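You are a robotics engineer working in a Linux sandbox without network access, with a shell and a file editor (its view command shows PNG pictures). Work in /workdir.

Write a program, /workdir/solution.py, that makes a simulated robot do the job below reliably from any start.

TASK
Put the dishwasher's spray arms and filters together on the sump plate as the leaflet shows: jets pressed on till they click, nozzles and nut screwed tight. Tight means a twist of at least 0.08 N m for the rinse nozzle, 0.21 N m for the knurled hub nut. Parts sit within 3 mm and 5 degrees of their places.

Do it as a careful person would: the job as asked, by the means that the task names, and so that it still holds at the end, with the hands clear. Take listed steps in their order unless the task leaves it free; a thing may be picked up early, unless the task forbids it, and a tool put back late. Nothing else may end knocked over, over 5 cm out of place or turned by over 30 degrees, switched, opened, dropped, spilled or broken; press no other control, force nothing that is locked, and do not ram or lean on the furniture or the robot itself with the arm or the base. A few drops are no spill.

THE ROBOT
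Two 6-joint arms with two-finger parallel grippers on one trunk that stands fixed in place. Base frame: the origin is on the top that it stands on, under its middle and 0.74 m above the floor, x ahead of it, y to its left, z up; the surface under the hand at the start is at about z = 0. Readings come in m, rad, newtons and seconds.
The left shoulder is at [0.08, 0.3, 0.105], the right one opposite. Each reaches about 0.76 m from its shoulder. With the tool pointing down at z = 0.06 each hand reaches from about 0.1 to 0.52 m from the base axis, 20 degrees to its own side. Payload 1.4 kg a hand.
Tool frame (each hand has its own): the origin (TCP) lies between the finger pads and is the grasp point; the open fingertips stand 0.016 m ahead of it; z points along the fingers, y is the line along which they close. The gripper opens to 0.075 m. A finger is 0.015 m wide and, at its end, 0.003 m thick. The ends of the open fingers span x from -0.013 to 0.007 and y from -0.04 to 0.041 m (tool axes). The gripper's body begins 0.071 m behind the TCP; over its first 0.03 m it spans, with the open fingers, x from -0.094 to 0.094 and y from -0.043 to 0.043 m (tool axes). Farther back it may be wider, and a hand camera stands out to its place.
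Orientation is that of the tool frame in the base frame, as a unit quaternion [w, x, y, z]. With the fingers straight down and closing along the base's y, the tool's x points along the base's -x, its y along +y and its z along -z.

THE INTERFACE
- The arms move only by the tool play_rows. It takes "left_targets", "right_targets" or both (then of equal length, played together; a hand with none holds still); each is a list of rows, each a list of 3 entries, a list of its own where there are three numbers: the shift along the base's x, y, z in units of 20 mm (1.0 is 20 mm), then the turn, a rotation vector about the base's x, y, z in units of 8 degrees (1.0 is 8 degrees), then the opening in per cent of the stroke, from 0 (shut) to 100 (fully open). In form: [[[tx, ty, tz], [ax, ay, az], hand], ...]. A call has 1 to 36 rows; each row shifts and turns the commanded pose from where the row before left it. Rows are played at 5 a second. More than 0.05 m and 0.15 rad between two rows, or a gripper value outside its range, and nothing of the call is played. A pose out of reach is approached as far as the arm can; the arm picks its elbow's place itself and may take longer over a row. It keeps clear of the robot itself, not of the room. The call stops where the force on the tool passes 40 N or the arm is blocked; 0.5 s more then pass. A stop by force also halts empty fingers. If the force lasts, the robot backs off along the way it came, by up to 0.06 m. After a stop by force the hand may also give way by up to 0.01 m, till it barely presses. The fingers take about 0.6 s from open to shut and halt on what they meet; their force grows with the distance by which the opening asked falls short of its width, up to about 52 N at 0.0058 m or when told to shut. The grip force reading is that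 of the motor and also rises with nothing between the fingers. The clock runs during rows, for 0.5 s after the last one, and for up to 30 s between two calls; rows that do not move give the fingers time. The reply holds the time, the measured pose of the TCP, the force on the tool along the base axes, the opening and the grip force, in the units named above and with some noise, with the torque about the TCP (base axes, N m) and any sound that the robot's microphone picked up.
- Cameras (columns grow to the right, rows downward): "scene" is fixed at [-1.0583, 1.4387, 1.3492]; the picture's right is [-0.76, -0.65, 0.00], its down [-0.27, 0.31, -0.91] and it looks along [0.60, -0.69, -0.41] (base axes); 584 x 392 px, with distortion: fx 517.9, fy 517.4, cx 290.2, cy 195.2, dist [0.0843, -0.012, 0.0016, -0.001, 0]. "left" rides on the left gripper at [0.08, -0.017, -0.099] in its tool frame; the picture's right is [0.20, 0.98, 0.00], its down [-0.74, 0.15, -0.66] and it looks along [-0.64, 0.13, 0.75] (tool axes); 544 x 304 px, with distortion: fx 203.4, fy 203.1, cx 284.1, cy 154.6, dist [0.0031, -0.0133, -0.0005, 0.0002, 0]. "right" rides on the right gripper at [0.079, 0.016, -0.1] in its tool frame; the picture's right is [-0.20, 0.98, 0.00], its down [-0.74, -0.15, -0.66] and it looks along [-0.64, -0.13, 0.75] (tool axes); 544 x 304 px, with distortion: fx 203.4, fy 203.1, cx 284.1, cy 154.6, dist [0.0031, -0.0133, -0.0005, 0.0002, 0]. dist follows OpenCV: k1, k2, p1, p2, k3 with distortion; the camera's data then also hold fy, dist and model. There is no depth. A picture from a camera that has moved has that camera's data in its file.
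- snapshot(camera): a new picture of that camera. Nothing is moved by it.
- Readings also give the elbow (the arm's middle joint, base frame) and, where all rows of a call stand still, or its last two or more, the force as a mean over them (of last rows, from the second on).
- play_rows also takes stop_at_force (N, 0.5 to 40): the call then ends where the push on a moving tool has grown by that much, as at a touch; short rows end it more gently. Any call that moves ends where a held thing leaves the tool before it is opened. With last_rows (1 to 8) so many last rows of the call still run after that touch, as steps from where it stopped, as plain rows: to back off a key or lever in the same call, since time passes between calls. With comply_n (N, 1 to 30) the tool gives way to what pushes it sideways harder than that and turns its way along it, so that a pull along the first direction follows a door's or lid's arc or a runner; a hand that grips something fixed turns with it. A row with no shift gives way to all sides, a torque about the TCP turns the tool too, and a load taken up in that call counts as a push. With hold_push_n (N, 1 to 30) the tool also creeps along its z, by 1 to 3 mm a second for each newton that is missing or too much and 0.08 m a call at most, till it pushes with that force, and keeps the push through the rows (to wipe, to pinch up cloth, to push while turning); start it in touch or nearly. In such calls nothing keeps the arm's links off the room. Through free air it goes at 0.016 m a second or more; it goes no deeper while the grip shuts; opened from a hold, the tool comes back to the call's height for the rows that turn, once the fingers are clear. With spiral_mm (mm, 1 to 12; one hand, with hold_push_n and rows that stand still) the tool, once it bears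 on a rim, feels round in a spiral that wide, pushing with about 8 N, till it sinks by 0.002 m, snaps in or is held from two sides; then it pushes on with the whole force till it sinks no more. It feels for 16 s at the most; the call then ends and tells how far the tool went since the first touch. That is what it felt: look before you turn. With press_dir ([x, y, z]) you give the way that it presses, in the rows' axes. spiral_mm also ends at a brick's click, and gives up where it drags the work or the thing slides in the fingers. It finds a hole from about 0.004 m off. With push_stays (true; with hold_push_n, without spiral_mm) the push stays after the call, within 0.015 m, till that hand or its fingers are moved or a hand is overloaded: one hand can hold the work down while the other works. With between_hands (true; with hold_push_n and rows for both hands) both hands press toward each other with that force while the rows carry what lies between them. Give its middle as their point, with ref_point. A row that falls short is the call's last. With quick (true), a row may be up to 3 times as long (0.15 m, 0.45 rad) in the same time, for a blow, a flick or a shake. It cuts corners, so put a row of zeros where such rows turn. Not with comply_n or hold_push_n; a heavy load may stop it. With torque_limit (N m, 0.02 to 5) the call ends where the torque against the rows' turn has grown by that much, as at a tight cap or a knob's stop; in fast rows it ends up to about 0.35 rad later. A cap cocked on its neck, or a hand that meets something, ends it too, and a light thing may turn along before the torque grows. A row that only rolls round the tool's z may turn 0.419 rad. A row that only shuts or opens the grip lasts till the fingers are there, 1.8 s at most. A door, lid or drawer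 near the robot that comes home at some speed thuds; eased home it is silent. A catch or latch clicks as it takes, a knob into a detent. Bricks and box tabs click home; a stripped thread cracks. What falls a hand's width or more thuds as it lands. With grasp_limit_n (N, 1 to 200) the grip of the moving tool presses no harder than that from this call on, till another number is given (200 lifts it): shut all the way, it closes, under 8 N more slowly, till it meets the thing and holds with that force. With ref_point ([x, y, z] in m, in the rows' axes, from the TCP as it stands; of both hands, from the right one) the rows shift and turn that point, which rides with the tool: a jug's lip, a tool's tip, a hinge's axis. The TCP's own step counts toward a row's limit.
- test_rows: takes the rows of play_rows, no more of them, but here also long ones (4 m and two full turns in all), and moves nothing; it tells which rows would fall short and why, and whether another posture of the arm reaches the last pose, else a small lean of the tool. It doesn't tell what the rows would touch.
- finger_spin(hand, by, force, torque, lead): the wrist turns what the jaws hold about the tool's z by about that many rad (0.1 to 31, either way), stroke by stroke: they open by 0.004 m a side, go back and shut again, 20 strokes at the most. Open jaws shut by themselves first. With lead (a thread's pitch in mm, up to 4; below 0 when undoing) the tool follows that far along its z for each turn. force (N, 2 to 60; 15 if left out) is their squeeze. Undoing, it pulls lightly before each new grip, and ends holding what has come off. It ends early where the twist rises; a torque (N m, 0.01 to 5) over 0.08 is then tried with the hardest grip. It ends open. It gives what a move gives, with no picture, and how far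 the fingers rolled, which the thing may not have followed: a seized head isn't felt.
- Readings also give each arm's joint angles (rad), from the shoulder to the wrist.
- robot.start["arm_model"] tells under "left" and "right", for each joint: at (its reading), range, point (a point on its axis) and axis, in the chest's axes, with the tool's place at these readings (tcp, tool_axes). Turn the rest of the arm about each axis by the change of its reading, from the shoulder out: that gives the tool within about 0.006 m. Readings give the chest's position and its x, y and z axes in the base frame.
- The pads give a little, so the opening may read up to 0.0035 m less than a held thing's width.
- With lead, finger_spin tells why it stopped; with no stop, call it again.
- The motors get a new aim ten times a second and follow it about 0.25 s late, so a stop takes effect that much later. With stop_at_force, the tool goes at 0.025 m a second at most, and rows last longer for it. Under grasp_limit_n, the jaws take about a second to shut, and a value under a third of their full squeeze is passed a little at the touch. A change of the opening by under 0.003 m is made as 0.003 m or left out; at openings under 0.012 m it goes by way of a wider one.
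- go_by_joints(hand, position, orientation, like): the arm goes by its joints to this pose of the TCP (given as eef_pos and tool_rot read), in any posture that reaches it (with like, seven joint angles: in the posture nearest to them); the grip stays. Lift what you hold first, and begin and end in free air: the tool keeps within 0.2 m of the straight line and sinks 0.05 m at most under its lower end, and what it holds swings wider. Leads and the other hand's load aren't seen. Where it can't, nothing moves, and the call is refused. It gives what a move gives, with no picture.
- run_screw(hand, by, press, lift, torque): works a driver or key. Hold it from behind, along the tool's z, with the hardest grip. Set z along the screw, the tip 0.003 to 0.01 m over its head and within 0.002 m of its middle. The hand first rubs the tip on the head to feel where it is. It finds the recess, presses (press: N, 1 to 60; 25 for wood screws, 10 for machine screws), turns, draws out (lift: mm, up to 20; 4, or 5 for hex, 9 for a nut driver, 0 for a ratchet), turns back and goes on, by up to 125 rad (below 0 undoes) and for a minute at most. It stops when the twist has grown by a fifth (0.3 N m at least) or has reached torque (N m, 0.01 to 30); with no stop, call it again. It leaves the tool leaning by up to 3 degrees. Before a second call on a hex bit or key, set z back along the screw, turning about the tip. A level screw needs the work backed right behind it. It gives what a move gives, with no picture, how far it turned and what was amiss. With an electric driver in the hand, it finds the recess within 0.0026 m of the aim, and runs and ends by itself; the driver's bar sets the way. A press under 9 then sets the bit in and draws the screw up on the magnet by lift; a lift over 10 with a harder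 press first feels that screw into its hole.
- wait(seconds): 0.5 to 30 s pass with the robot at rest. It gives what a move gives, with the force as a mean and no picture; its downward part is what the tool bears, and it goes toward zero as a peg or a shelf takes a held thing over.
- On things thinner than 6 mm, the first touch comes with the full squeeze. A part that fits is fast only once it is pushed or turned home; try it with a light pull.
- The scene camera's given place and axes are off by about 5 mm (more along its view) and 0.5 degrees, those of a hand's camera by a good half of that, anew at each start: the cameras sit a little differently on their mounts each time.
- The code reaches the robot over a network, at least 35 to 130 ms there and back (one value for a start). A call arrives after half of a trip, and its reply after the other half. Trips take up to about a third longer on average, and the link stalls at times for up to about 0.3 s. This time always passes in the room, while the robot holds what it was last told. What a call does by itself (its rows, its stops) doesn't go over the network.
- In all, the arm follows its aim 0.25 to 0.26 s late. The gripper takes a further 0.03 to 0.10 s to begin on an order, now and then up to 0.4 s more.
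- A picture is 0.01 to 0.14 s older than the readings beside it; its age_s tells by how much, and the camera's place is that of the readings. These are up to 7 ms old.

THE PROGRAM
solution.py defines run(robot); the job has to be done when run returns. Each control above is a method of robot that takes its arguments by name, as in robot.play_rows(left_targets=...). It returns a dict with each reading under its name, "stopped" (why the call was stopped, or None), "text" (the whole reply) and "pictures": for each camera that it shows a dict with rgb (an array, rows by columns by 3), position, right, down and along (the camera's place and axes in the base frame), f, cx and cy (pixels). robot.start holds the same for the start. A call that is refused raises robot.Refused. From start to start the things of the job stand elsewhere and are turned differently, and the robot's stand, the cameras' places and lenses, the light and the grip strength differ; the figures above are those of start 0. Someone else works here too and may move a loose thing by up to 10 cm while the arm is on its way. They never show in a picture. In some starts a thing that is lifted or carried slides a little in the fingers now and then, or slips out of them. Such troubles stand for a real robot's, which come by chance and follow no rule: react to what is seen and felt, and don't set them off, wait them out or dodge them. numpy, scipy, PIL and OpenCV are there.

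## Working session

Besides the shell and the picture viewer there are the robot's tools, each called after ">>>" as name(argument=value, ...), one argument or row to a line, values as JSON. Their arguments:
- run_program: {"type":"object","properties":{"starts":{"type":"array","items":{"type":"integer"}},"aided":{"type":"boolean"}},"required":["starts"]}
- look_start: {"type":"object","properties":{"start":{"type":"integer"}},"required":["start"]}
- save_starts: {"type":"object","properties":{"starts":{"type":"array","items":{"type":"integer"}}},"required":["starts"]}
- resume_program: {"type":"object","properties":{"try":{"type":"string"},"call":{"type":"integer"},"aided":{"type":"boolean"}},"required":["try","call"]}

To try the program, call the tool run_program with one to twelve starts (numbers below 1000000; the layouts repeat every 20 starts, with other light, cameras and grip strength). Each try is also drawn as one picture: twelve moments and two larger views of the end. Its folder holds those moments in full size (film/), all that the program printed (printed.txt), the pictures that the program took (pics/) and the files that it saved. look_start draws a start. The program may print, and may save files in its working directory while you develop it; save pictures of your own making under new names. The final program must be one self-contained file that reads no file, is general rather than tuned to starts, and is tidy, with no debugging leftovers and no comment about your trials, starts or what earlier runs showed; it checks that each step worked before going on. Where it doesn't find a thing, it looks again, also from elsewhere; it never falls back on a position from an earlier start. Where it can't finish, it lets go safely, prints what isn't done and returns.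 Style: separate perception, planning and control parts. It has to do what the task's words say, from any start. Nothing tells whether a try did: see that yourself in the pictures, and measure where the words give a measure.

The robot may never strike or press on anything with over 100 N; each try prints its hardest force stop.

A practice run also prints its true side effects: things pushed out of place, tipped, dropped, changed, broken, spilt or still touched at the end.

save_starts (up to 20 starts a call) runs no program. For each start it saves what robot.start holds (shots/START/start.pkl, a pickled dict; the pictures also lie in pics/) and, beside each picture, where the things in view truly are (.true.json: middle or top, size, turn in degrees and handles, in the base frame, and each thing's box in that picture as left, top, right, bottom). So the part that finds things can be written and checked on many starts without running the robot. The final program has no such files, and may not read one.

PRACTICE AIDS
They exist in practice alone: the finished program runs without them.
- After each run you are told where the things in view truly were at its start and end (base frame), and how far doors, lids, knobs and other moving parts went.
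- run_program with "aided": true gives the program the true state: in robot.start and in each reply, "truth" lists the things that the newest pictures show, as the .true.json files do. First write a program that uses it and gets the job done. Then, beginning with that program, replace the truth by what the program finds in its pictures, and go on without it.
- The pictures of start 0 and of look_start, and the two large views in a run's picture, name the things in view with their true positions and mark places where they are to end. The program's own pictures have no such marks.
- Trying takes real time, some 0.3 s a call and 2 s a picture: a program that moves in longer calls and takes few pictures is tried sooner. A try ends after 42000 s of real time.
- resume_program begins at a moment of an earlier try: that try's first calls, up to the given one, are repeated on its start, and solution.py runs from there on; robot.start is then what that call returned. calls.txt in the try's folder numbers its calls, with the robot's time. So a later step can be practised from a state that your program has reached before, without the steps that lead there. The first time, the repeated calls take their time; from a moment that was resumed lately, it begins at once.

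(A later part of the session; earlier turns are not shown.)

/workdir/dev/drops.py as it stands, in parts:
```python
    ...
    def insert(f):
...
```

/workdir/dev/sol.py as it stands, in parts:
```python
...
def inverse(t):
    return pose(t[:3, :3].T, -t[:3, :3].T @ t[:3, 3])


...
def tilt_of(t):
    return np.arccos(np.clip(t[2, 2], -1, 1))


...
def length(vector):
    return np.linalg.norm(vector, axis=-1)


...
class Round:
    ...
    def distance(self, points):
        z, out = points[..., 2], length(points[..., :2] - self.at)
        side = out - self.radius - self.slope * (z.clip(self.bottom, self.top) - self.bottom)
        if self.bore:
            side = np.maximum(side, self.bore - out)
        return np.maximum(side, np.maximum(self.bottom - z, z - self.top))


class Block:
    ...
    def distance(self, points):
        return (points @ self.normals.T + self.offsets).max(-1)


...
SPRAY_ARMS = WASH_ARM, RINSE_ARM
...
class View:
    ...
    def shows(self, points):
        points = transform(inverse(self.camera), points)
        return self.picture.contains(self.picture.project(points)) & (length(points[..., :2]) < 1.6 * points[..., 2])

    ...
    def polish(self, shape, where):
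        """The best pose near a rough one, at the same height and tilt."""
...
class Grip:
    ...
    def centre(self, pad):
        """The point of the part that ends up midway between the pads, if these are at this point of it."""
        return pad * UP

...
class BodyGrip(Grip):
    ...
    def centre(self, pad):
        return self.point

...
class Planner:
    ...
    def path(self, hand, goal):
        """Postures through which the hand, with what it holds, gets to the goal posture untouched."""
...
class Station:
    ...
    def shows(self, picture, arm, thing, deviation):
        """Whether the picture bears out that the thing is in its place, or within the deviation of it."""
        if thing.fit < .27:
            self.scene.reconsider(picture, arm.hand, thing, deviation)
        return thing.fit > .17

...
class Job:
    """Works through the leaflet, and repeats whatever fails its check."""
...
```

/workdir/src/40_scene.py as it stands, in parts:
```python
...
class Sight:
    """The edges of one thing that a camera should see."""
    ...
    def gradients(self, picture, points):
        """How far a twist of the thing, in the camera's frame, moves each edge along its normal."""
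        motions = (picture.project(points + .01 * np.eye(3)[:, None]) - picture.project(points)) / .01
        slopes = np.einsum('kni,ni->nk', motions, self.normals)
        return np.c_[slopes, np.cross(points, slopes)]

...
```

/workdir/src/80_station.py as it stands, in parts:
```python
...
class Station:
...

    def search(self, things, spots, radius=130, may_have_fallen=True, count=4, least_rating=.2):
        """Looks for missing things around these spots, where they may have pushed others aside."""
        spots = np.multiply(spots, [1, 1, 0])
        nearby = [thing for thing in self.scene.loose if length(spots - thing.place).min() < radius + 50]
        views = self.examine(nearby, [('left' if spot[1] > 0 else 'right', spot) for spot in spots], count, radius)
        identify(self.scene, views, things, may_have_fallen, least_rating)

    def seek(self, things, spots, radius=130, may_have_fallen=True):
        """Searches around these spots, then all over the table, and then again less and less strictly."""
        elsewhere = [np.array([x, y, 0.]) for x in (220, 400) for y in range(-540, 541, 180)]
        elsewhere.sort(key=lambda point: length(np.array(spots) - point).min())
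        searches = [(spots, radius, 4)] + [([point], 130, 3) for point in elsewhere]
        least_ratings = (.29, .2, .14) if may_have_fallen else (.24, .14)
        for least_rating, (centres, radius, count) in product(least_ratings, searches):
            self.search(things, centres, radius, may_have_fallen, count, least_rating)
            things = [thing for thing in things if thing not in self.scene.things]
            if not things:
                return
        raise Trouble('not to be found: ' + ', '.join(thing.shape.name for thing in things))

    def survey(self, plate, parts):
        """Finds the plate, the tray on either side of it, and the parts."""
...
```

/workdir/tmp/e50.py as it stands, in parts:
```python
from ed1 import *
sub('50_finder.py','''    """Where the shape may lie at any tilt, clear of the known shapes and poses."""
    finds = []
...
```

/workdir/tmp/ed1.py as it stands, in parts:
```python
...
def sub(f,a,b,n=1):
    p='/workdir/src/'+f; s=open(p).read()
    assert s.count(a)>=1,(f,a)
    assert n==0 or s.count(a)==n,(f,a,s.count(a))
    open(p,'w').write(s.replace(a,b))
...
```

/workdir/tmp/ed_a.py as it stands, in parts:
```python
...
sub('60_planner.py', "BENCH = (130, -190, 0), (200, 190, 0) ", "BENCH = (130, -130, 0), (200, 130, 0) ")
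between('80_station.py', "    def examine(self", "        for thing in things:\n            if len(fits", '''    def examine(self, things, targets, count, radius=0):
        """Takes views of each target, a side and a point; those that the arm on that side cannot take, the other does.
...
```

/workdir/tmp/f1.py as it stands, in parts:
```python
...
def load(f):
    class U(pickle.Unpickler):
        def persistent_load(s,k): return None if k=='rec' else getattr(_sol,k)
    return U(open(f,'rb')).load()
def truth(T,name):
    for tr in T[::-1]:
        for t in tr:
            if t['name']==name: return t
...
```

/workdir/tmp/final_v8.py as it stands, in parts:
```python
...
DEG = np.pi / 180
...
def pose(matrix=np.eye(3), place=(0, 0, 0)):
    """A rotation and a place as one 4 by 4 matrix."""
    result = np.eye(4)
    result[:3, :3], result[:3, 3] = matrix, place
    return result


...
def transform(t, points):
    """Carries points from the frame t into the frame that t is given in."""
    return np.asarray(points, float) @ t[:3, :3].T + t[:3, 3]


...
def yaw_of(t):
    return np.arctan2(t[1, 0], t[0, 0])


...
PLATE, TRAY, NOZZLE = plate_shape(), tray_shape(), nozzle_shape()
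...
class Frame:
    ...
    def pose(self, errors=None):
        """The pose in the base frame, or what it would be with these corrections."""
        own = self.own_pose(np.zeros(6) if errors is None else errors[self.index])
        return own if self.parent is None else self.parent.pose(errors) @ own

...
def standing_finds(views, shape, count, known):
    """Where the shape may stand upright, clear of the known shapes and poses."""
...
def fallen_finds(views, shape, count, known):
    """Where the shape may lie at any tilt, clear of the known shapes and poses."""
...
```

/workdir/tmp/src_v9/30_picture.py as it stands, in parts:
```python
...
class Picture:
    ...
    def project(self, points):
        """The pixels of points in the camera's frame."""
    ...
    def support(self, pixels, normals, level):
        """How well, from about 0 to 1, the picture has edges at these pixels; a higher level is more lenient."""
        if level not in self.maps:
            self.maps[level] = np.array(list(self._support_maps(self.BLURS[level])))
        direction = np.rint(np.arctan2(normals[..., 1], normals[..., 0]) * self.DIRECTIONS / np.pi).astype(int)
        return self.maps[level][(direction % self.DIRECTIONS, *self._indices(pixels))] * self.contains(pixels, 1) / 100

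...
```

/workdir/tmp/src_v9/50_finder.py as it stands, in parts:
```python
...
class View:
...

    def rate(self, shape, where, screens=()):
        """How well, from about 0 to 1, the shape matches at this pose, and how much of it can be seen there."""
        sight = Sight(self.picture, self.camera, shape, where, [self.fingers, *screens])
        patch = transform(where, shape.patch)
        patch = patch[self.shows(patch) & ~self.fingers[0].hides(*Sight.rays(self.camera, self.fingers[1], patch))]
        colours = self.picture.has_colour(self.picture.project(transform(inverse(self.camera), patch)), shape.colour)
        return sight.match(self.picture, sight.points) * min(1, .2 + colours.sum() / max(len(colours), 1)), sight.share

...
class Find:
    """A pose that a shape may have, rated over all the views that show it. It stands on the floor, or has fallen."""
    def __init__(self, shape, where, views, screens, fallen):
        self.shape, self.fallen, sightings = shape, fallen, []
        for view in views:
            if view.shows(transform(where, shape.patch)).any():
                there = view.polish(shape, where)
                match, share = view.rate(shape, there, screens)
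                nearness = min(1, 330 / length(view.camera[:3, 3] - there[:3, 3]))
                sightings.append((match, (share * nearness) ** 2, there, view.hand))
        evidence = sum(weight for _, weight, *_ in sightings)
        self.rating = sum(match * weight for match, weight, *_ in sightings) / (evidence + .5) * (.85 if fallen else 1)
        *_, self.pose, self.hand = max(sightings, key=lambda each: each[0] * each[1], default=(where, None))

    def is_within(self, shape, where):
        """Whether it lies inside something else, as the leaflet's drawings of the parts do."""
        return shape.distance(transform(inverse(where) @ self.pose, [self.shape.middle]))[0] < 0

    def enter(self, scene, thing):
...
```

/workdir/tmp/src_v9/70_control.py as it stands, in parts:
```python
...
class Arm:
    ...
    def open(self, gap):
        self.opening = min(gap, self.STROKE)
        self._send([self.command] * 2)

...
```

View /workdir/runs/047_start27/film.png

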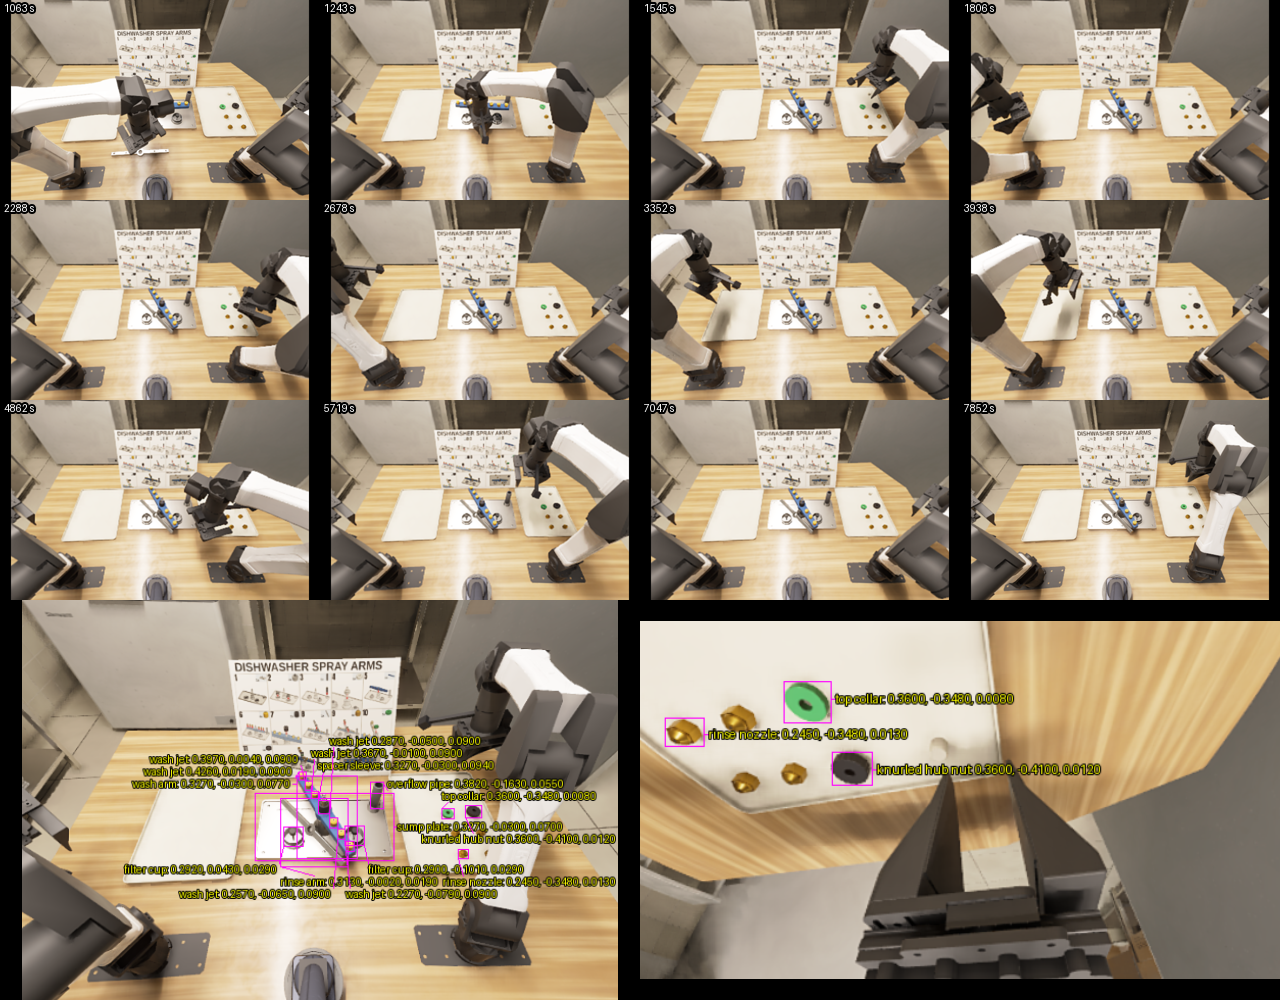

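```bash
cd /workdir; python3 - <<'EOF'
import pickle,numpy as np
np.set_printoptions(precision=3,suppress=True,linewidth=200)
for run,first,lo,hi in (('046',652,728,741),('047',736,736,746)):
    log=pickle.load(open('runs/%s_start27/log.pkl'%run,'rb'))
    for c in range(lo,hi):
        n,k,r=log[c-first]
        t=[x for x in r.get('truth',[]) if x['name']=='rinse arm']
        print(run,c,n,{a:(len(v) if isinstance(v,list) else v) for a,v in k.items()},r.get('t'),np.array(r.get('right_eef_pos',[])),np.array(r.get('right_joint angles',[]))[:7],r.get('stopped'),t and (t[0]['centre'],t[0]['tilt']))
        for l in r.get('text','').split('\n'):
            if 'heard' in l or 'reach' in l or 'block' in l: print('      ',l[:200])
EOF
ls runs/047_start27/pics | head -20; cat src/70_control.py
```

```text
046 728 play_rows {'right_targets': 20} 1258.9 [ 0.124 -0.12   0.064] [0.702 0.073 0.    2.201 1.417 1.218 1.915] None ([0.157, -0.188, 0.076], 136)
046 729 snapshot {'camera': 'right'} None [] [] None ([0.157, -0.188, 0.076], 136)
046 730 play_rows {'right_targets': 9} 1261.7 [ 0.123 -0.121  0.036] [0.702 0.143 0.    2.26  1.306 1.216 1.915] None ([0.157, -0.188, 0.049], 135)
046 731 play_rows {'right_targets': 2} 1262.7 [ 0.122 -0.12   0.036] [0.703 0.143 0.    2.258 1.306 1.216 1.916] None ([0.157, -0.188, 0.049], 135)
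046 732 play_rows {'right_targets': 2} 1263.8 [ 0.122 -0.12   0.036] [0.705 0.143 0.    2.258 1.306 1.216 1.916] None ([0.143, -0.202, 0.014], 90)
046 733 play_rows {'right_targets': 4} 1265.2 [ 0.122 -0.12   0.065] [0.705 0.082 0.    2.194 1.431 1.218 1.915] None ([0.143, -0.202, 0.014], 90)
046 734 play_rows {'right_targets': 2} 1266.6 [ 0.123 -0.12   0.066] [0.705 0.075 0.    2.192 1.433 1.218 1.916] None ([0.143, -0.202, 0.014], 90)
046 735 play_rows {'right_targets': 32} 1300.7 [ 0.204 -0.228  0.147] [ 0.524 -0.473  0.     2.077  1.484  1.368 -1.587] None ([0.143, -0.202, 0.014], 90)
046 736 snapshot {'camera': 'right'} None [] [] None ([0.143, -0.202, 0.014], 90)
046 737 play_rows {'right_targets': 2} 1312.3 [ 0.204 -0.228  0.147] [ 0.525 -0.473  0.     2.075  1.484  1.368 -1.592] None ([0.143, -0.202, 0.014], 90)
046 738 play_rows {'right_targets': 19} 1316.8 [ 0.274 -0.218  0.087] [ 0.332 -0.192  0.     2.133  0.983  1.557  0.115] None ([0.143, -0.202, 0.014], 90)
046 739 snapshot {'camera': 'right'} None [] [] None ([0.143, -0.202, 0.014], 90)
046 740 play_rows {'right_targets': 2} 1319.0 [ 0.274 -0.218  0.087] [ 0.332 -0.19   0.     2.133  0.981  1.557  0.117] None ([0.143, -0.202, 0.014], 90)
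047 736 start {} 1294.7 [ 0.199 -0.087  0.196] [ 0.597 -0.049  0.     1.696  1.525  0.717 -1.22 ] None ([0.313, -0.002, 0.019], 143)
047 737 play_rows {'right_targets': 2} 1296.2 [ 0.2   -0.086  0.196] [ 0.597 -0.044  0.     1.691  1.525  0.717 -1.22 ] None ([0.313, -0.002, 0.019], 143)
047 738 play_rows {'right_targets': 23} 1301.5 [ 0.27  -0.078  0.132] [ 0.853 -0.37   0.     2.224  0.623  1.852  0.92 ] None ([0.313, -0.002, 0.019], 143)
047 739 play_rows {'right_targets': 7} 1303.4 [0.267 0.063 0.179] [ 1.381 -0.028  0.     2.166  0.026  2.73   1.354] None ([0.313, -0.002, 0.019], 143)
047 740 play_rows {'right_targets': 2} 1304.4 [0.267 0.063 0.179] [ 1.381 -0.028  0.     2.166  0.026  2.73   1.354] None ([0.313, -0.002, 0.019], 143)
047 741 play_rows {'right_targets': 9} 1305.8 [0.268 0.134 0.21 ] [ 1.471  0.485  0.     1.995 -1.531  3.025  0.326] None ([0.313, -0.002, 0.019], 143)
       right hand out of reach, approached as far as the arm can: row 4 (row 4: joint 4 at its end (1 is at the shoulder); short by 0.026 m and 0.14 rad)
047 742 play_rows {'right_targets': 2} 1307.0 [0.268 0.136 0.209] [ 1.471  0.483  0.     1.997 -1.496  3.025  0.379] None ([0.313, -0.002, 0.019], 143)
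047 743 play_rows {'right_targets': 31} 1313.9 [ 0.177 -0.207  0.145] [ 0.881 -0.433  0.     2.073  1.443  1.543 -0.944] None ([0.313, -0.002, 0.019], 143)
047 744 snapshot {'camera': 'right'} None [] [] None ([0.313, -0.002, 0.019], 143)
047 745 play_rows {'right_targets': 9} 1316.9 [ 0.192 -0.181  0.141] [ 0.951 -0.414  0.     2.084  1.452  1.543 -1.686] None ([0.313, -0.002, 0.019], 143)
1000_right.json
1000_right.png
1002_right.json
1002_right.png
1005_right.json
1005_right.png
1007_right.json
1007_right.png
1009_right.json
1009_right.png
1013_right.json
1013_right.png
1015_right.json
1015_right.png
1017_right.json
1017_right.png
1020_right.json
1020_right.png
1022_right.json
1022_right.png


# ======================================================================== control

class Link:
    """The robot's interface. Every reading that comes back is passed on to the scene."""

    def __init__(self, robot, scene):
        self.robot, self.scene, self.reply, self.clicks = robot, scene, None, 0
        self._take(robot.start)

    def _take(self, reply):
        self.reply = reply
        self.clicks += ('heard: snap' in reply['text']) - ('heard: pop' in reply['text'])
        for side, hand in self.scene.hands.items():
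            hand.follow(hand.kinematics.read(reply, side), 1000 * reply[side + '_finger_gap'])

    def play(self, side, rows, **options):
        """Plays rows on one arm, and returns why they were cut short, if they were."""
        try:
            self._take(self.robot.play_rows(**{side + '_targets': rows}, **options))
        except self.robot.Refused as refusal:
            return 'was refused: %s' % refusal
        return self.reply['stopped']

    def picture(self, side):
        return Picture(self.robot.snapshot(camera=side)['pictures'][side])


class Snug(Trouble):
    """A turn ended early because the twist against it rose."""


class Friction:
    """Learns how far each joint trails its command, and how far the command lies from where it is thought to."""

    def __init__(self):
        self.lags = np.array([4.5, 7, 6, 4, 4, 4]) / 1000
        self.covariance = np.diag(np.r_[spread(2, .3), np.full(6, 1.5e-3)] ** 2)

    def expect(self, posture, commands):
        """Where the joints come to rest, and which way each last slid."""
        ways = np.zeros(6)
        for command in commands:
            reached = posture.clip(command - self.lags, command + self.lags)
            ways, posture = np.where(reached == posture, ways, np.sign(reached - posture)), reached
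        return posture, ways

    def doubt(self, deviation):
        self.covariance += np.diag(np.r_[deviation, np.full(6, 1.5e-4)] ** 2)

    def learn(self, jacobian, ways, miss):
        """Takes in by how much the joints missed, and returns the error of the commanded pose."""
        rows = np.hstack([np.linalg.inv(jacobian), -np.diag(ways)]) * np.abs(ways)[:, None]
        expected = rows @ self.covariance @ rows.T + np.eye(6) * 1.8e-3 ** 2
        surprise = max(1, (miss * np.abs(ways)) @ np.linalg.solve(expected, miss * np.abs(ways)) / 16)
        gain = self.covariance @ rows.T @ np.linalg.inv(expected) / surprise
        self.covariance -= gain @ rows @ self.covariance
        change = gain @ miss
        self.lags = (self.lags + change[6:]).clip(.001, .016)
        return change[:3], change[3:6]


class Arm:
    """Moves one soft arm, leading each joint by as much as its friction holds it back."""

    STIFFNESS = np.array([80, 80, 80, 10, 10, 10]) * 1000     # in newton millimetres a radian
    STROKE = 75.

    def __init__(self, link, side):
        self.link, self.side, self.hand = link, side, link.scene.hands[side]
        self.kinematics, self.friction = self.hand.kinematics, Friction()
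        self.command, self.opening = self.kinematics.tool(self.posture), self.STROKE

    @property
    def posture(self):
        return self.hand.joints.posture

    @property
    def tool(self):
        return self.hand.tool.pose()

    @property
    def empty(self):
        """Whether the fingers have shut on nothing."""
        return self.hand.gap < 6

    @property
    def twist(self):
        """The torque against turning clockwise about the upright axis, in newton metres."""
        return self.link.reply[self.side + '_torque'][2]

    def _send(self, commands, **options):
        """Plays a row, or as many as it takes, for each commanded pose."""
        rows = []
        for command in commands:
            shift, turn = difference(command, self.command)
            count = int(max(length(shift) / 48, length(turn) / .145)) + 1
            rows += count * [[(shift / count / 20).tolist(), (turn / count / (8 * DEG)).tolist(),
                              self.opening / self.STROKE * 100]]
            self.command = command
        for first in range(0, len(rows), 36):
            stop = self.link.play(self.side, rows[first:first + 36], **options)
            if stop:
                self.command = self.kinematics.tool(self.posture)
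                self.friction.doubt(spread(3, .5))
                raise (Snug if 'torque grew' in stop else Trouble)('the %s arm %s' % (self.side, stop))
        for metres, radians in re.findall(r'short by ([\d.]+) m and ([\d.]+) rad', self.link.reply['text'])[-1:]:
            shift, turn = difference(self.kinematics.tool(self.posture), self.command)
            self.command = moved(self.command, shift * (float(metres) > .001), turn * (float(radians) > .01))
            self.friction.doubt(spread(3, 1))

    def play(self, postures, free=True, **options):
        """Commands these postures, and returns how far the tool ends from where friction alone would leave it."""
        expected, ways = self.friction.expect(self.posture, postures)
        self.friction.doubt(spread(1, .1) * np.sqrt(.02 + length(expected - self.posture)))
        self._send(list(self.kinematics.tool(np.array(postures))), **options)
        reached = self.kinematics.tool(self.posture)
        if free:
            jacobian = self.kinematics.jacobian(self.posture, reached[:3, 3])
            self.command = moved(self.command, *self.friction.learn(jacobian, ways, self.posture - expected))
        return reached[:3, 3] - self.kinematics.tool(expected)[:3, 3]

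    def _led(self, posture, start):
        return posture + self.friction.lags * np.clip((posture - start) / .0015, -1, 1)

    def travel(self, postures, stride=35.):
        """Passes through the postures and eases into the last."""
        commands = [self.posture]
        for posture in postures:
            start, end = commands[-1], self._led(posture, commands[-1])
            tools = self.kinematics.tool(np.linspace(start, end, 9))
            shift = length(np.diff(tools[:, :3, 3], axis=0)).max() * 8
            turn = length(rotation_vector(tools[1:, :3, :3] @ np.swapaxes(tools[:-1, :3, :3], 1, 2))).max() * 8
            commands += list(np.linspace(start, end, int(max(shift / stride, turn / .125)) + 2)[1:])
        last, before = commands.pop(), commands[-1]
        self.play(commands[1:] + [before + share * (last - before) for share in (.65, .92, 1)])

    def posture_for(self, goal, near):
        """The readings for a goal, or for nearly that pose if it lies just beyond a joint's limit."""
        posture, margin = self.hand.posture_for(goal, near)
        if margin < -4 * DEG:
            raise Trouble('the %s arm cannot reach far enough' % self.side)
        return posture.clip(*(self.kinematics.limits + np.array([.6, -.6]) * DEG).T)

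    def follow(self, goals, force=0., free=False, **options):
        """Takes the tool through these poses, a row for each, while its pads push down with the force."""
        postures = [self.posture] + [self.posture_for(goal, self.posture) for goal in goals]
        commands = []
        for i, posture in enumerate(postures[1:]):
            true = posture + self.hand.joints.offsets
            jacobian = self.kinematics.jacobian(true, transform(self.kinematics.tool(true), PAD))
            commands.append(self._led(posture, postures[max(0, i - 2)]) - force * jacobian[2] / self.STIFFNESS)
        return self.play(commands + commands[-1:], free, **options)

    def glide(self, goal, stride=8., free=True, **options):
        """Moves the tool straight to the goal; returns the miss as `play` does."""
        start = self.tool
        shift, turn = difference(goal, start)
        shares = np.linspace(0, 1, int(max(length(shift) / stride, length(turn) / .1)) + 2)[1:]
        return self.follow([moved(start, share * shift, share * turn) for share in shares], free=free, **options)

    def settle(self, goal, tolerance=.4, tries=6, free=True):
        """Brings the pads to within the tolerance of the goal, sideways, and about twice that in height."""
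        for _ in range(tries):
            miss = transform(self.tool, PAD) - transform(goal, PAD)
            if length(miss * [1, 1, .4]) < tolerance and length(difference(goal, self.tool)[1]) < 1.5 * tolerance * DEG:
                break
            self.glide(goal, free=free)

    def open(self, gap):
        self.opening = min(gap, self.STROKE)
        self._send([self.command] * 2)

    def shut(self):
        self.opening = 0.
        self._send([self.command] * 3)

    def relax(self):
        """Stops pressing on whatever the tool touches."""
        self.play([self.posture] * 2, free=False)

    def lift(self, height):
        """Rises straight up by the height, or by as much of it as the arm can reach."""
        goals = np.array([shifted(self.tool, share * height * UP) for share in (1, .8, .6, .4, .2)])
        margins = self.hand.posture_for(goals, np.tile(self.posture, (len(goals), 1)))[1]
        for goal in goals[margins > -2 * DEG][:1]:
            self.glide(goal, 12., free=False)
```

```bash
cd /workdir; df -h /workdir | tail -1; ls -la runs/047_start27/views_* | awk '{print $5,$9}' | sed 's/runs.047_start27.//' | sort -t_ -k2 -n | head -20; ls runs/047_start27/views_* | wc -l; grep -n "identify" runs/047_start27/trace.txt | head -17 | cut -c1-80; cat tmp/f1.py; cat tmp/f3.py
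```

```text
/dev/vda        252G   14G   68G  17% /
63569174 views_759.pkl
23707632 views_766.pkl
23707623 views_773.pkl
23707565 views_780.pkl
23707578 views_787.pkl
23707708 views_794.pkl
23707645 views_801.pkl
23707575 views_808.pkl
23707522 views_815.pkl
23707582 views_823.pkl
23707680 views_830.pkl
23707152 views_837.pkl
21722463 views_844.pkl
21722289 views_851.pkl
23706507 views_858.pkl
62576629 views_877.pkl
62576671 views_910.pkl
23707725 views_917.pkl
23707702 views_924.pkl
23707562 views_931.pkl
144
6:[759 1345s] identify 8 views: rinse arm MISSING (true [313.  -2.] z[ 1. 37.] y
7:[766 1388s] identify 3 views: rinse arm MISSING (true [313.  -2.] z[ 1. 37.] y
8:[773 1430s] identify 3 views: rinse arm MISSING (true [313.  -2.] z[ 1. 37.] y
9:[780 1473s] identify 3 views: rinse arm MISSING (true [313.  -2.] z[ 1. 37.] y
10:[787 1514s] identify 3 views: rinse arm MISSING (true [313.  -2.] z[ 1. 37.] 
12:[794 1557s] identify 3 views: rinse arm MISSING (true [313.  -2.] z[ 1. 37.] 
13:[801 1597s] identify 3 views: rinse arm MISSING (true [313.  -2.] z[ 1. 37.] 
14:[808 1640s] identify 3 views: rinse arm MISSING (true [313.  -2.] z[ 1. 37.] 
15:[815 1680s] identify 3 views: rinse arm MISSING (true [313.  -2.] z[ 1. 37.] 
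16:[823 1727s] identify 3 views: rinse arm MISSING (true [313.  -2.] z[ 1. 37.] 
17:[830 1769s] identify 3 views: rinse arm MISSING (true [313.  -2.] z[ 1. 37.] 
18:[837 1813s] identify 3 views: rinse arm MISSING (true [313.  -2.] z[ 1. 37.] 
19:[844 1854s] identify 3 views: rinse arm MISSING (true [313.  -2.] z[ 1. 37.] 
20:[851 1895s] identify 3 views: rinse arm MISSING (true [313.  -2.] z[ 1. 37.] 
21:[858 1936s] identify 3 views: rinse arm MISSING (true [313.  -2.] z[ 1. 37.] 
22:[877 2006s] identify 8 views: arm(332,-220) middle [ 333. -231.   10.] tilt 1
26:[910 2089s] identify 8 views: rinse arm MISSING (true [313.  -2.] z[ 1. 37.] 
import sys; sys.path.insert(0,'/workdir/dev')
from dbg import *
import sol as _sol, glob
def load(f):
    class U(pickle.Unpickler):
        def persistent_load(s,k): return None if k=='rec' else getattr(_sol,k)
    return U(open(f,'rb')).load()
def truth(T,name):
    for tr in T[::-1]:
        for t in tr:
            if t['name']==name: return t
if __name__=='__main__':
  for f in sorted(glob.glob('/workdir/runs/%s/views_*.pkl'%sys.argv[1])):
    sc,views,things,T=load(f); S=things[0].shape; t=truth(T,S.name)
    print(f.split('/')[-1],t['centre'],t['yaw'],t['tilt'])
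    known=[(x.shape,x.pose()) for x in sc.things if x.shape is not TRAY]
    studs=Shape('s',S.colour,[s for s in S.solids[1:] if isinstance(s,Round)],S.patch)
    body=Shape('b',S.colour,[s for s in S.solids if s not in studs.solids],S.patch)
    for tilt in (0,90,180):
        t0=time.process_time(); _sol.resting_tilts=lambda s:[tilt*DEG]
        fs=sorted(fallen_finds(views,S,1,known),key=lambda f:-f.rating)[:2]
        for x in fs:
            out=[]
            for roll in (0,90,180,270):
                w=x.pose@turned(np.eye(4),body.height/2*UP,[roll*DEG,0,0])
                m=[v.rate(studs,w,known+[(body,w)]) for v in views]; b=[v.rate(body,w,known) for v in views]
                out.append('%d: b%.2f s%.2f/%.1f'%(tilt_of(w)/DEG,sum(a*c for a,c in b)/sum(c for a,c in b),sum(a*c for a,c in m)/(sum(c for a,c in m)+1e-9),sum(c for a,c in m)))
            print('  ',tilt,'%.2f'%x.rating,transform(x.pose,S.height/2*UP).round(),'yaw %.0f'%(yaw_of(x.pose)/DEG),' | '.join(out),'%.0fs'%(time.process_time()-t0))
from f1 import *
sc,views,things,T=load(glob.glob('/workdir/runs/%s/views_%s.pkl'%tuple(sys.argv[1:3]))[0]); S=things[0].shape
known=[(x.shape,x.pose()) for x in sc.things if x.shape is not TRAY]
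fs=sorted(fallen_finds(views,S,1,known)+standing_finds(views,S,1,known),key=lambda f:-f.rating); f=fs[0]; ims=[]
print([(transform(x.pose,S.height/2*UP).round().tolist(),round(tilt_of(x.pose)/DEG),round(x.rating,2)) for x in fs[:6]])
for v in views:
    w=v.polish(S,f.pose); si=Sight(v.picture,v.camera,S,w,[v.fingers,*known]); P=v.picture; px=P.project(si.points); s=4
    pp=P.project(transform(inverse(v.camera)@w,S.patch))
    print('match %.2f'%si.match(P,si.points),{c:round(P.has_colour(pp,c).mean(),2) for c in (S.colour,'grey')},(w-f.pose)[:3,3])
    im=cv2.resize(P.rgb[:,:,::-1].astype('u1'),None,fx=s,fy=s,interpolation=cv2.INTER_CUBIC); sup=P.support(px,si.normals,0)
    for p,a in zip(px,sup): cv2.circle(im,tuple(np.round(((p+.5)*s-.5)*16).astype(int)),14,(0,255,0) if a>.3 else (0,0,255),-1,cv2.LINE_AA,4)
    c=((pp.mean(0))*s).astype(int); im=np.pad(im,((160,160),(160,160),(0,0))); ims.append(im[max(c[1],0):c[1]+320,max(c[0],0):c[0]+320][::-1,::-1])
cv2.imwrite('g.png',np.hstack([cv2.resize(i,(320,320)) for i in ims if i.size]))
```

```bash
cd /workdir/tmp; cp final_v8.py /tmp/final_v8.py; cat > o9.py <<'EOF'
from f1 import *
k=int(sys.argv[1]); F={}
new=['/workdir/runs/047_start27/views_%d.pkl'%c for c in (766,773,780,787,794,801,808,815,823,830,837,844,851,858)]
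for f in new[k::2]:
    sc,views,things,T=load(f); S=things[0].shape
    known=[(x.shape,x.pose()) for x in sc.things if x.shape is not TRAY]
    fs=sorted(fallen_finds(views,S,1,known)+standing_finds(views,S,1,known),key=lambda f:-f.rating)
    F[f]=[(x.pose,x.rating) for x in fs]
    print(f[-7:-4],views[0].centre[:2],[(transform(x.pose,S.middle).round().astype(int).tolist(),round(yaw_of(x.pose)/DEG),round(x.rating,2)) for x in fs[:3]],flush=True)
pickle.dump(F,open('armfinds%d.pkl'%(k+4),'wb'))
EOF
(OMP_NUM_THREADS=1 timeout 560 python3 o9.py 0 > o9_0.txt 2>&1 &) ; OMP_NUM_THREADS=1 timeout 560 python3 o9.py 1 > o9_1.txt 2>&1; sleep 15; cat o9_0.txt o9_1.txt
```

```text
766 [ 220. -180.] [([328, -218, 13], -1, np.float64(0.19)), ([319, -217, 30], 180, np.float64(0.18)), ([323, -216, 29], 178, np.float64(0.18))]
780 [ 220. -360.] [([300, -215, 25], -179, np.float64(0.18)), ([332, -441, 16], 1, np.float64(0.17)), ([201, -325, 19], -90, np.float64(0.17))]
794 [220.   0.] [([313, 0, 17], 38, np.float64(0.26)), ([313, 0, 18], 38, np.float64(0.26)), ([313, 0, 18], 38, np.float64(0.25))]
808 [ 220. -540.] [([133, -619, 16], -3, np.float64(0.25)), ([153, -619, 16], -3, np.float64(0.25)), ([234, -618, 17], 3, np.float64(0.25))]
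823 [220. 180.] [([334, 189, 16], -1, np.float64(0.22)), ([334, 194, 12], 179, np.float64(0.22)), ([334, 189, 17], -1, np.float64(0.22))]
837 [220. 360.] [([350, 405, 16], -179, np.float64(0.19)), ([340, 394, 18], 178, np.float64(0.19)), ([335, 412, 21], 179, np.float64(0.19))]
851 [220. 540.] [([226, 572, 19], 4, np.float64(0.25)), ([228, 577, 26], -175, np.float64(0.24)), ([230, 572, 31], -171, np.float64(0.23))]
773 [ 400. -180.] [([499, -103, 10], -89, np.float64(0.28)), ([501, -118, 18], 90, np.float64(0.28)), ([503, -118, 17], 90, np.float64(0.28))]
787 [ 400. -360.] [([496, -300, 18], 90, np.float64(0.22)), ([493, -276, 12], -88, np.float64(0.2)), ([494, -359, 10], -92, np.float64(0.19))]
801 [400.   0.] [([492, -90, 16], -86, np.float64(0.25)), ([313, 0, 20], 38, np.float64(0.24)), ([498, -86, 21], 95, np.float64(0.23))]
815 [ 400. -540.] [([298, -616, 19], -5, np.float64(0.23)), ([319, -594, 30], 179, np.float64(0.22)), ([323, -600, 24], 180, np.float64(0.22))]
830 [400. 180.] [([472, 240, 31], -84, np.float64(0.25)), ([488, 250, 27], 97, np.float64(0.24)), ([472, 252, 31], -88, np.float64(0.24))]
844 [400. 360.] [([478, 268, 37], 87, np.float64(0.22)), ([489, 281, 17], -94, np.float64(0.22)), ([493, 281, 25], 89, np.float64(0.22))]
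858 [400. 540.] [([365, 609, 47], -180, np.float64(0.23)), ([370, 613, 38], 179, np.float64(0.23)), ([366, 609, 42], 1, np.float64(0.23))]
```

```bash
cd /workdir/tmp; cat > o10.py <<'EOF'
from f1 import *
F={}
for k in range(6): F.update(pickle.load(open('armfinds%d.pkl'%k,'rb')))
def cross(view,S,w,screens):
    si=Sight(view.picture,view.camera,S,w,[view.fingers,*screens]); P=view.picture
    if not len(si.points): return 0,0
    px=P.project(si.points); ax=P.project(si.points+.1*(inverse(view.camera)@w)[:3,0])-px
    c=np.abs((ax*si.normals).sum(1))/length(ax).clip(1e-9)
    wt=si.weights*(c>.6)
    return wt@P.support(px,si.normals,0),wt.sum()
R={}
for f in sorted(F)[int(sys.argv[1])::2]:
    sc,views,things,T=load(f); S=things[0].shape
    if S not in SPRAY_ARMS: continue
    t=truth(T,S.name); c=np.array(t['centre'])*1e3 if t else np.zeros(3)
    known=[(x.shape,x.pose()) for x in sc.things if x.shape is not TRAY]; tr=[];fa=[]; R[f]=[]
    for w,r in F[f]:
        if r<.13: continue
        ok=length(transform(w,S.middle)[:2]-c[:2])<14
        if len(tr if ok else fa)>=4: continue
        a=np.array([cross(v,S,v.polish(S,w),known) for v in views if v.shows(transform(w,S.patch)).any()]).sum(0)
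        x=a[0]/(a[1]+8); R[f].append((ok,r,x,a[1]))
        (tr if ok else fa).append('%.2f/%.2f'%(r,x))
    print(f[14:17],f[-7:-4],S.name[:1],t and t['tilt'],'T',*tr[:2],' F',*fa[:3],flush=True)
pickle.dump(R,open('cross%s.pkl'%sys.argv[1],'wb'))
EOF
(OMP_NUM_THREADS=1 timeout 500 python3 o10.py 0 > o10_0.txt 2>&1 &) ; OMP_NUM_THREADS=1 timeout 500 python3 o10.py 1 > o10_1.txt 2>&1; sleep 8; sort o10_0.txt o10_1.txt; cat ../src/30_picture.py | sed -n 40,98p
```

```text
028 580 r 154 T 0.27/0.23 0.27/0.22  F 0.20/0.00 0.19/-0.00 0.19/0.01
028 624 r 180 T 0.29/0.27 0.28/0.26  F 0.19/-0.01 0.19/-0.00 0.19/0.01
028 652 r 180 T 0.27/0.20 0.27/0.19  F 0.17/0.01 0.17/0.01 0.17/-0.00
028 679 r 154 T 0.29/0.17 0.28/0.18  F 0.21/0.03 0.19/0.01 0.18/0.03
028 708 r 180 T 0.27/0.23 0.27/0.23  F 0.19/0.00 0.18/0.02 0.18/0.02
028 733 r 180 T 0.27/0.22 0.27/0.21  F 0.20/0.02 0.19/-0.01 0.19/0.01
029 581 r 154 T 0.28/0.14 0.28/0.15  F 0.22/0.01 0.20/-0.00 0.19/0.00
029 613 r 180 T 0.28/0.20 0.28/0.20  F 0.17/0.02 0.16/-0.01 0.16/0.02
029 658 r 0 T 0.36/0.28 0.36/0.28  F 0.19/0.04 0.19/0.04 0.19/0.04
029 683 r 177 T 0.34/0.22 0.34/0.22  F 0.25/-0.01 0.25/0.00 0.22/-0.01
029 722 r 0 T 0.41/0.34 0.41/0.34  F 0.24/0.01 0.22/0.04 0.21/0.03
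029 750 r 11 T 0.28/0.16 0.28/0.15  F 0.22/-0.01 0.21/0.01
029 776 r 2 T 0.25/0.18 0.25/0.19  F 0.17/0.01
029 801 r 3 T 0.23/0.04 0.22/0.04  F
029 808 r 3 T 0.26/0.24 0.22/0.04  F 0.14/0.02
036 586 r 0 T 0.35/0.26 0.33/0.22  F 0.24/0.02 0.23/-0.01 0.22/-0.01
037 181 w 2 T 0.39/0.19 0.39/0.18  F 0.18/0.06 0.18/0.06 0.14/0.01
037 205 w 0 T 0.43/0.23 0.42/0.22  F 0.13/0.07
037 234 w 129 T 0.30/0.08 0.30/0.08  F 0.22/0.03 0.20/0.02 0.19/0.03
037 251 w 129 T 0.37/0.19 0.37/0.20  F 0.15/0.01 0.14/0.01 0.13/0.01
038 243 w 90 T 0.32/0.20 0.31/0.23  F 0.22/0.06 0.20/0.07
038 272 w 90 T 0.43/0.22 0.43/0.20  F 0.21/0.02 0.18/0.03 0.17/0.04
038 302 w 0 T 0.45/0.28 0.45/0.27  F 0.19/0.06 0.19/0.07 0.19/0.06
042 216 w 143 T 0.39/0.11 0.39/0.11  F 0.21/-0.01 0.20/0.01 0.20/0.00
042 261 w 0 T 0.47/0.33 0.47/0.33  F 0.21/0.06 0.20/0.07 0.20/0.08
043 216 w 143 T 0.38/0.09 0.38/0.10  F 0.18/0.02 0.15/0.00 0.15/0.02
043 259 w 0 T 0.47/0.29 0.44/0.29  F 0.21/0.07 0.21/0.08 0.19/0.07
044 544 r 0 T 0.34/0.29 0.32/0.29  F 0.23/0.00 0.22/0.00 0.22/0.01
044 569 r 0 T 0.35/0.30 0.35/0.30  F 0.24/0.02 0.24/0.02 0.24/0.03
044 597 r 136 T 0.31/0.22 0.31/0.21  F 0.23/0.03 0.21/0.00 0.20/0.01
044 652 r 90 T 0.29/0.27 0.29/0.13  F 0.24/0.06 0.20/0.09 0.19/0.02
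046 681 r 4 T 0.35/0.31 0.33/0.37  F 0.22/0.02 0.18/0.05 0.15/0.07
046 712 r 143 T 0.26/0.04 0.26/0.22  F 0.19/-0.01 0.19/-0.01 0.18/-0.01
046 736 r 90 T 0.20/0.11 0.20/0.23  F 0.22/0.03 0.21/-0.01 0.18/-0.01
046 751 r 90 T 0.28/0.33  F 0.26/-0.01 0.25/-0.01 0.25/-0.00
046 766 r 90 T  F 0.24/-0.01 0.23/0.01 0.22/0.01
046 781 r 90 T  F 0.26/0.09 0.25/0.07 0.25/0.10
046 796 r 90 T  F 0.31/-0.02 0.29/0.04 0.29/0.06
046 803 r 90 T  F 0.29/-0.00 0.29/-0.01 0.28/0.10
047 766 r 143 T  F 0.19/-0.01 0.18/0.02 0.18/0.00
047 773 r 143 T  F 0.28/-0.00 0.28/0.10 0.28/0.07
047 780 r 143 T  F 0.18/0.00 0.17/-0.01 0.17/-0.00
047 787 r 143 T  F 0.22/-0.01 0.20/0.02 0.19/-0.02
047 794 r 143 T 0.26/0.20 0.26/0.15  F
047 801 r 143 T 0.24/0.19 0.22/0.11  F 0.25/-0.00 0.23/-0.00 0.22/0.00
047 808 r 143 T  F 0.25/0.03 0.25/0.01 0.25/-0.02
047 815 r 143 T  F 0.23/0.01 0.22/0.01 0.22/0.01
047 823 r 143 T  F 0.22/-0.01 0.22/-0.01 0.22/-0.01
047 830 r 143 T  F 0.25/0.01 0.24/0.02 0.24/-0.00
047 837 r 143 T  F 0.19/0.02 0.19/-0.01 0.19/0.00
047 844 r 143 T  F 0.22/0.04 0.22/-0.01 0.22/0.02
047 851 r 143 T  F 0.25/0.03 0.24/0.06 0.23/0.07
047 858 r 143 T  F 0.23/0.07 0.23/-0.01 0.23/0.03
        image = cv2.GaussianBlur(np.sqrt(self.rgb + np.float32(8)), (0, 0), .8)
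        dx, dy = cv2.Sobel(image, -1, 1, 0), cv2.Sobel(image, -1, 0, 1)
        xx, yy, xy = (dx * dx).sum(2), (dy * dy).sum(2), (dx * dy).sum(2)
        strength, angle = np.sqrt(np.hypot(xx - yy, 2 * xy)), np.arctan2(2 * xy, xx - yy) / 2
        rows, columns = np.indices(strength.shape, np.float32)
        beside = [cv2.remap(strength, columns + k * np.cos(angle), rows + k * np.sin(angle), cv2.INTER_LINEAR)
                  for k in (1, -1)]
        grain = np.percentile(strength, 30)
        return (strength >= np.maximum(*beside)) * ((strength - 2.5 * grain) / (2 + 2 * grain)).clip(0, 1), angle

    def _support_maps(self, blur):
        """For each direction, how near to an edge with that normal each pixel is, in per cent."""
        for k in range(self.DIRECTIONS):
            edges = (self.ridge * np.cos(self.angle - k * np.pi / self.DIRECTIONS) ** 12).astype(np.float32)
            near = np.minimum(2.5 * blur ** 1.15 * cv2.GaussianBlur(edges, (0, 0), blur), 1)
            yield np.rint(100 * (near - 2 * cv2.blur(edges, (31, 31)))).astype(np.int8)

    def support(self, pixels, normals, level):
        """How well, from about 0 to 1, the picture has edges at these pixels; a higher level is more lenient."""
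        if level not in self.maps:
            self.maps[level] = np.array(list(self._support_maps(self.BLURS[level])))
        direction = np.rint(np.arctan2(normals[..., 1], normals[..., 0]) * self.DIRECTIONS / np.pi).astype(int)
        return self.maps[level][(direction % self.DIRECTIONS, *self._indices(pixels))] * self.contains(pixels, 1) / 100

    def _colours(self):
        """For each colour, where the picture shows it, once the camera's colour cast is taken out."""
        image = cv2.GaussianBlur(self.smooth, (0, 0), .9) + 4
        pixels = image[::3, ::3].reshape(-1, 3)
        pixels, gains = pixels[(pixels.min(1) > 70) & (pixels.max(1) < 255)], np.ones(3)
        for limit in (.3, .2, .14):
            pale = pixels[np.ptp(pixels * gains, axis=1) < limit * pixels.max(1)]
            gains = pale.mean() / pale.mean(0) if len(pale) > 100 else gains
        red, green, blue = np.moveaxis(image * gains, 2, 0)
        high, low = np.max([red, green, blue], 0), np.min([red, green, blue], 0)
        around = cv2.medianBlur(high.clip(0, 255).astype(np.uint8), 71)
        grey = high - low < .22 * high + 6
        return dict(golden=(blue < .55 * green) & (green < red), blue=(blue > 1.5 * red) & (blue > 1.15 * green),
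                    green=(green > 1.25 * red) & (green > 1.1 * blue), grey=grey, white=grey & (high > .75 * around),
                    dark=(high - low < .3 * high + 8) & (high < .75 * around))

    def has_colour(self, pixels, colour):
        if colour not in self.maps:
            self.maps.update(self._colours())
        return self.maps[colour][self._indices(pixels)]

    def nearest_edges(self, pixels, normals, reach):
        """The offset along each normal of the best edge within reach, to a fraction of a pixel, and its strength."""
        offsets = np.arange(-np.ceil(2 * reach) - 2, np.ceil(2 * reach) + 3) / 2
        along, colours = normals[:, ::-1] * [1, -1], 0
        for shift in (-.8, 0, .8):
            grid = (pixels + shift * along)[:, None] + offsets[:, None] * normals[:, None]
            colours += cv2.remap(self.smooth, grid.astype(np.float32), None, cv2.INTER_CUBIC,
                                 borderMode=cv2.BORDER_REPLICATE) / 3
        slope = np.sqrt(((colours[:, 2:] - colours[:, :-2]) ** 2).mean(2))
        before, peak, after = slope[:, :-2], slope[:, 1:-1], slope[:, 2:]
        places = offsets[2:-2] + .25 * (before - after) / np.minimum(before - 2 * peak + after, -1e-6)
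        peak = peak * ((peak >= before) & (peak > after))
        best = np.arange(len(pixels)), np.argmax(peak * np.exp(-.5 * (places / (.6 * reach)) ** 2), axis=1)
        return places[best] * (peak[best] > 0), peak[best]
```

```bash
cd /workdir/tmp; cat > ed_b.py <<'EOF'
from ed1 import *
sub('50_finder.py', '''    def rate(self, shape, where, screens=()):
        """How well, from about 0 to 1, the shape matches at this pose, and how much of it can be seen there."""
        sight = Sight(self.picture, self.camera, shape, where, [self.fingers, *screens])
''', '''    def rate(self, shape, where, screens=(), crosswise=0.):
        """How well, from about 0 to 1, the shape matches at this pose, and how much of it can be seen there.

        Edges that run across its length can be given extra weight: any long straight edge matches the others.
        """
        sight = Sight(self.picture, self.camera, shape, where, [self.fingers, *screens])
        slopes = sight.gradients(self.picture, sight.points)[:, :3] @ (inverse(self.camera) @ where)[:3, :3]
        sight.weights *= 1 + crosswise * (slopes[:, 0] / length(slopes)) ** 2
''')
sub('50_finder.py', "match, share = view.rate(shape, there, screens)\n", "match, share = view.rate(shape, there, screens, crosswise=6 * (shape in SPRAY_ARMS))\n")
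EOF
python3 ed_b.py; cd ..; python3 build.py; cd tmp; cat > o11.py <<'EOF'
from f1 import *
F={}
for k in range(6): F.update(pickle.load(open('armfinds%d.pkl'%k,'rb')))
for f in sorted(F)[int(sys.argv[1])::2]:
    sc,views,things,T=load(f); S=things[0].shape
    if S not in SPRAY_ARMS: continue
    t=truth(T,S.name); c=np.array(t['centre'])*1e3 if t else np.zeros(3)
    known=[(x.shape,x.pose()) for x in sc.things if x.shape is not TRAY]; tr=[];fa=[]
    for w,r in F[f]:
        if r<.13: continue
        ok=length(transform(w,S.middle)[:2]-c[:2])<14
        if len(tr if ok else fa)>=(4 if ok else 7): continue
        (tr if ok else fa).append((Find(S,w,views,known,tilt_of(w)>1e-3).rating,r))
    g=lambda a:'%.2f(%.2f)'%(max(a)[0],max(x[1] for x in a)) if a else '-         '
    print(f[14:17],f[-7:-4],S.name[:1],'T',g(tr),' F',g(fa),flush=True)
EOF
(OMP_NUM_THREADS=1 timeout 500 python3 o11.py 0 > o10_0.txt 2>&1 &) ; OMP_NUM_THREADS=1 timeout 500 python3 o11.py 1 > o10_1.txt 2>&1; sleep 8; sort o10_0.txt o10_1.txt | paste - - ; ls ../runs | grep 036
```

```text
028 580 r T 0.22(0.27)  F 0.14(0.20)	028 624 r T 0.26(0.29)  F 0.13(0.19)
028 652 r T 0.23(0.27)  F 0.12(0.17)	028 679 r T 0.22(0.29)  F 0.15(0.21)
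028 708 r T 0.24(0.27)  F 0.12(0.19)	028 733 r T 0.23(0.27)  F 0.13(0.20)
029 581 r T 0.22(0.28)  F 0.14(0.22)	029 613 r T 0.24(0.28)  F 0.15(0.17)
029 658 r T 0.31(0.36)  F 0.12(0.19)	029 683 r T 0.28(0.34)  F 0.16(0.25)
029 722 r T 0.36(0.41)  F 0.18(0.24)	029 750 r T 0.21(0.28)  F 0.14(0.22)
029 776 r T 0.21(0.25)  F 0.12(0.17)	029 801 r T 0.15(0.23)  F -         
029 808 r T 0.22(0.26)  F 0.09(0.14)	036 586 r T 0.30(0.35)  F 0.16(0.24)
037 181 w T 0.32(0.39)  F 0.12(0.18)	037 205 w T 0.35(0.43)  F 0.13(0.13)
037 234 w T 0.24(0.30)  F 0.16(0.22)	037 251 w T 0.31(0.37)  F 0.09(0.15)
038 243 w T 0.27(0.32)  F 0.16(0.22)	038 272 w T 0.37(0.43)  F 0.14(0.21)
038 302 w T 0.36(0.45)  F 0.13(0.19)	042 216 w T 0.30(0.39)  F 0.14(0.21)
042 261 w T 0.39(0.47)  F 0.13(0.21)	043 216 w T 0.30(0.38)  F 0.15(0.18)
043 259 w T 0.37(0.47)  F 0.13(0.21)	044 544 r T 0.30(0.34)  F 0.17(0.23)
044 569 r T 0.32(0.35)  F 0.16(0.24)	044 597 r T 0.26(0.31)  F 0.18(0.23)
044 652 r T 0.26(0.29)  F 0.17(0.24)	046 681 r T 0.30(0.35)  F 0.14(0.22)
046 712 r T 0.21(0.26)  F 0.15(0.19)	046 736 r T 0.19(0.20)  F 0.15(0.22)
046 751 r T 0.27(0.28)  F 0.17(0.26)	046 766 r T -           F 0.17(0.24)
046 781 r T -           F 0.20(0.26)	046 796 r T -           F 0.21(0.31)
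046 803 r T -           F 0.21(0.29)	047 766 r T -           F 0.13(0.19)
047 773 r T -           F 0.23(0.28)	047 780 r T -           F 0.13(0.18)
047 787 r T -           F 0.15(0.22)	047 794 r T 0.26(0.26)  F -         
047 801 r T 0.19(0.24)  F 0.18(0.25)	047 808 r T -           F 0.18(0.25)
047 815 r T -           F 0.17(0.23)	047 823 r T -           F 0.14(0.22)
047 830 r T -           F 0.17(0.25)	047 837 r T -           F 0.13(0.19)
047 844 r T -           F 0.17(0.22)	047 851 r T -           F 0.18(0.25)
047 858 r T -           F 0.18(0.23)	
036_start24
036_start25
036_start26
036_start27
```

```bash
cd /workdir/tmp; cat > ed_c.py <<'EOF'
from ed1 import *
sub('50_finder.py', '''        """Whether it lies inside something else, as the leaflet's drawings of the parts do."""
        return shape.distance(transform(inverse(where) @ self.pose, [self.shape.middle]))[0] < 0
''', '''        """Whether it reaches into something else, as the leaflet's drawings of the parts do."""
        return shape.distance(transform(inverse(where) @ self.pose, [self.shape.middle]))[0] < self.shape.reach / 10
''')
sub('80_station.py', """        least_ratings = (.29, .2, .14) if may_have_fallen else (.24, .14)
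        for least_rating, (centres, radius, count) in product(least_ratings, searches):
""", """        for least_rating, (centres, radius, count) in product((.24, .19, .14), searches):
""")
sub('80_station.py', "count=4, least_rating=.2)", "count=4, least_rating=.19)")
EOF
python3 ed_c.py; cd ..; python3 build.py; cat > solution.py <<'EOF'
import sys; sys.path.insert(0,'/workdir/dev')
from drops import *
def run(robot):
    e=Find.enter; out=[]
    def enter(f,scene,thing): out.append('%s %.2f'%(f.shape.name.split()[-1][:3],f.rating)); e(f,scene,thing)
    Find.enter=enter
    job=Job(robot); job.station.survey(job.plate,job.parts); print(' '.join(out))
EOF
```

```text
(no output)
```

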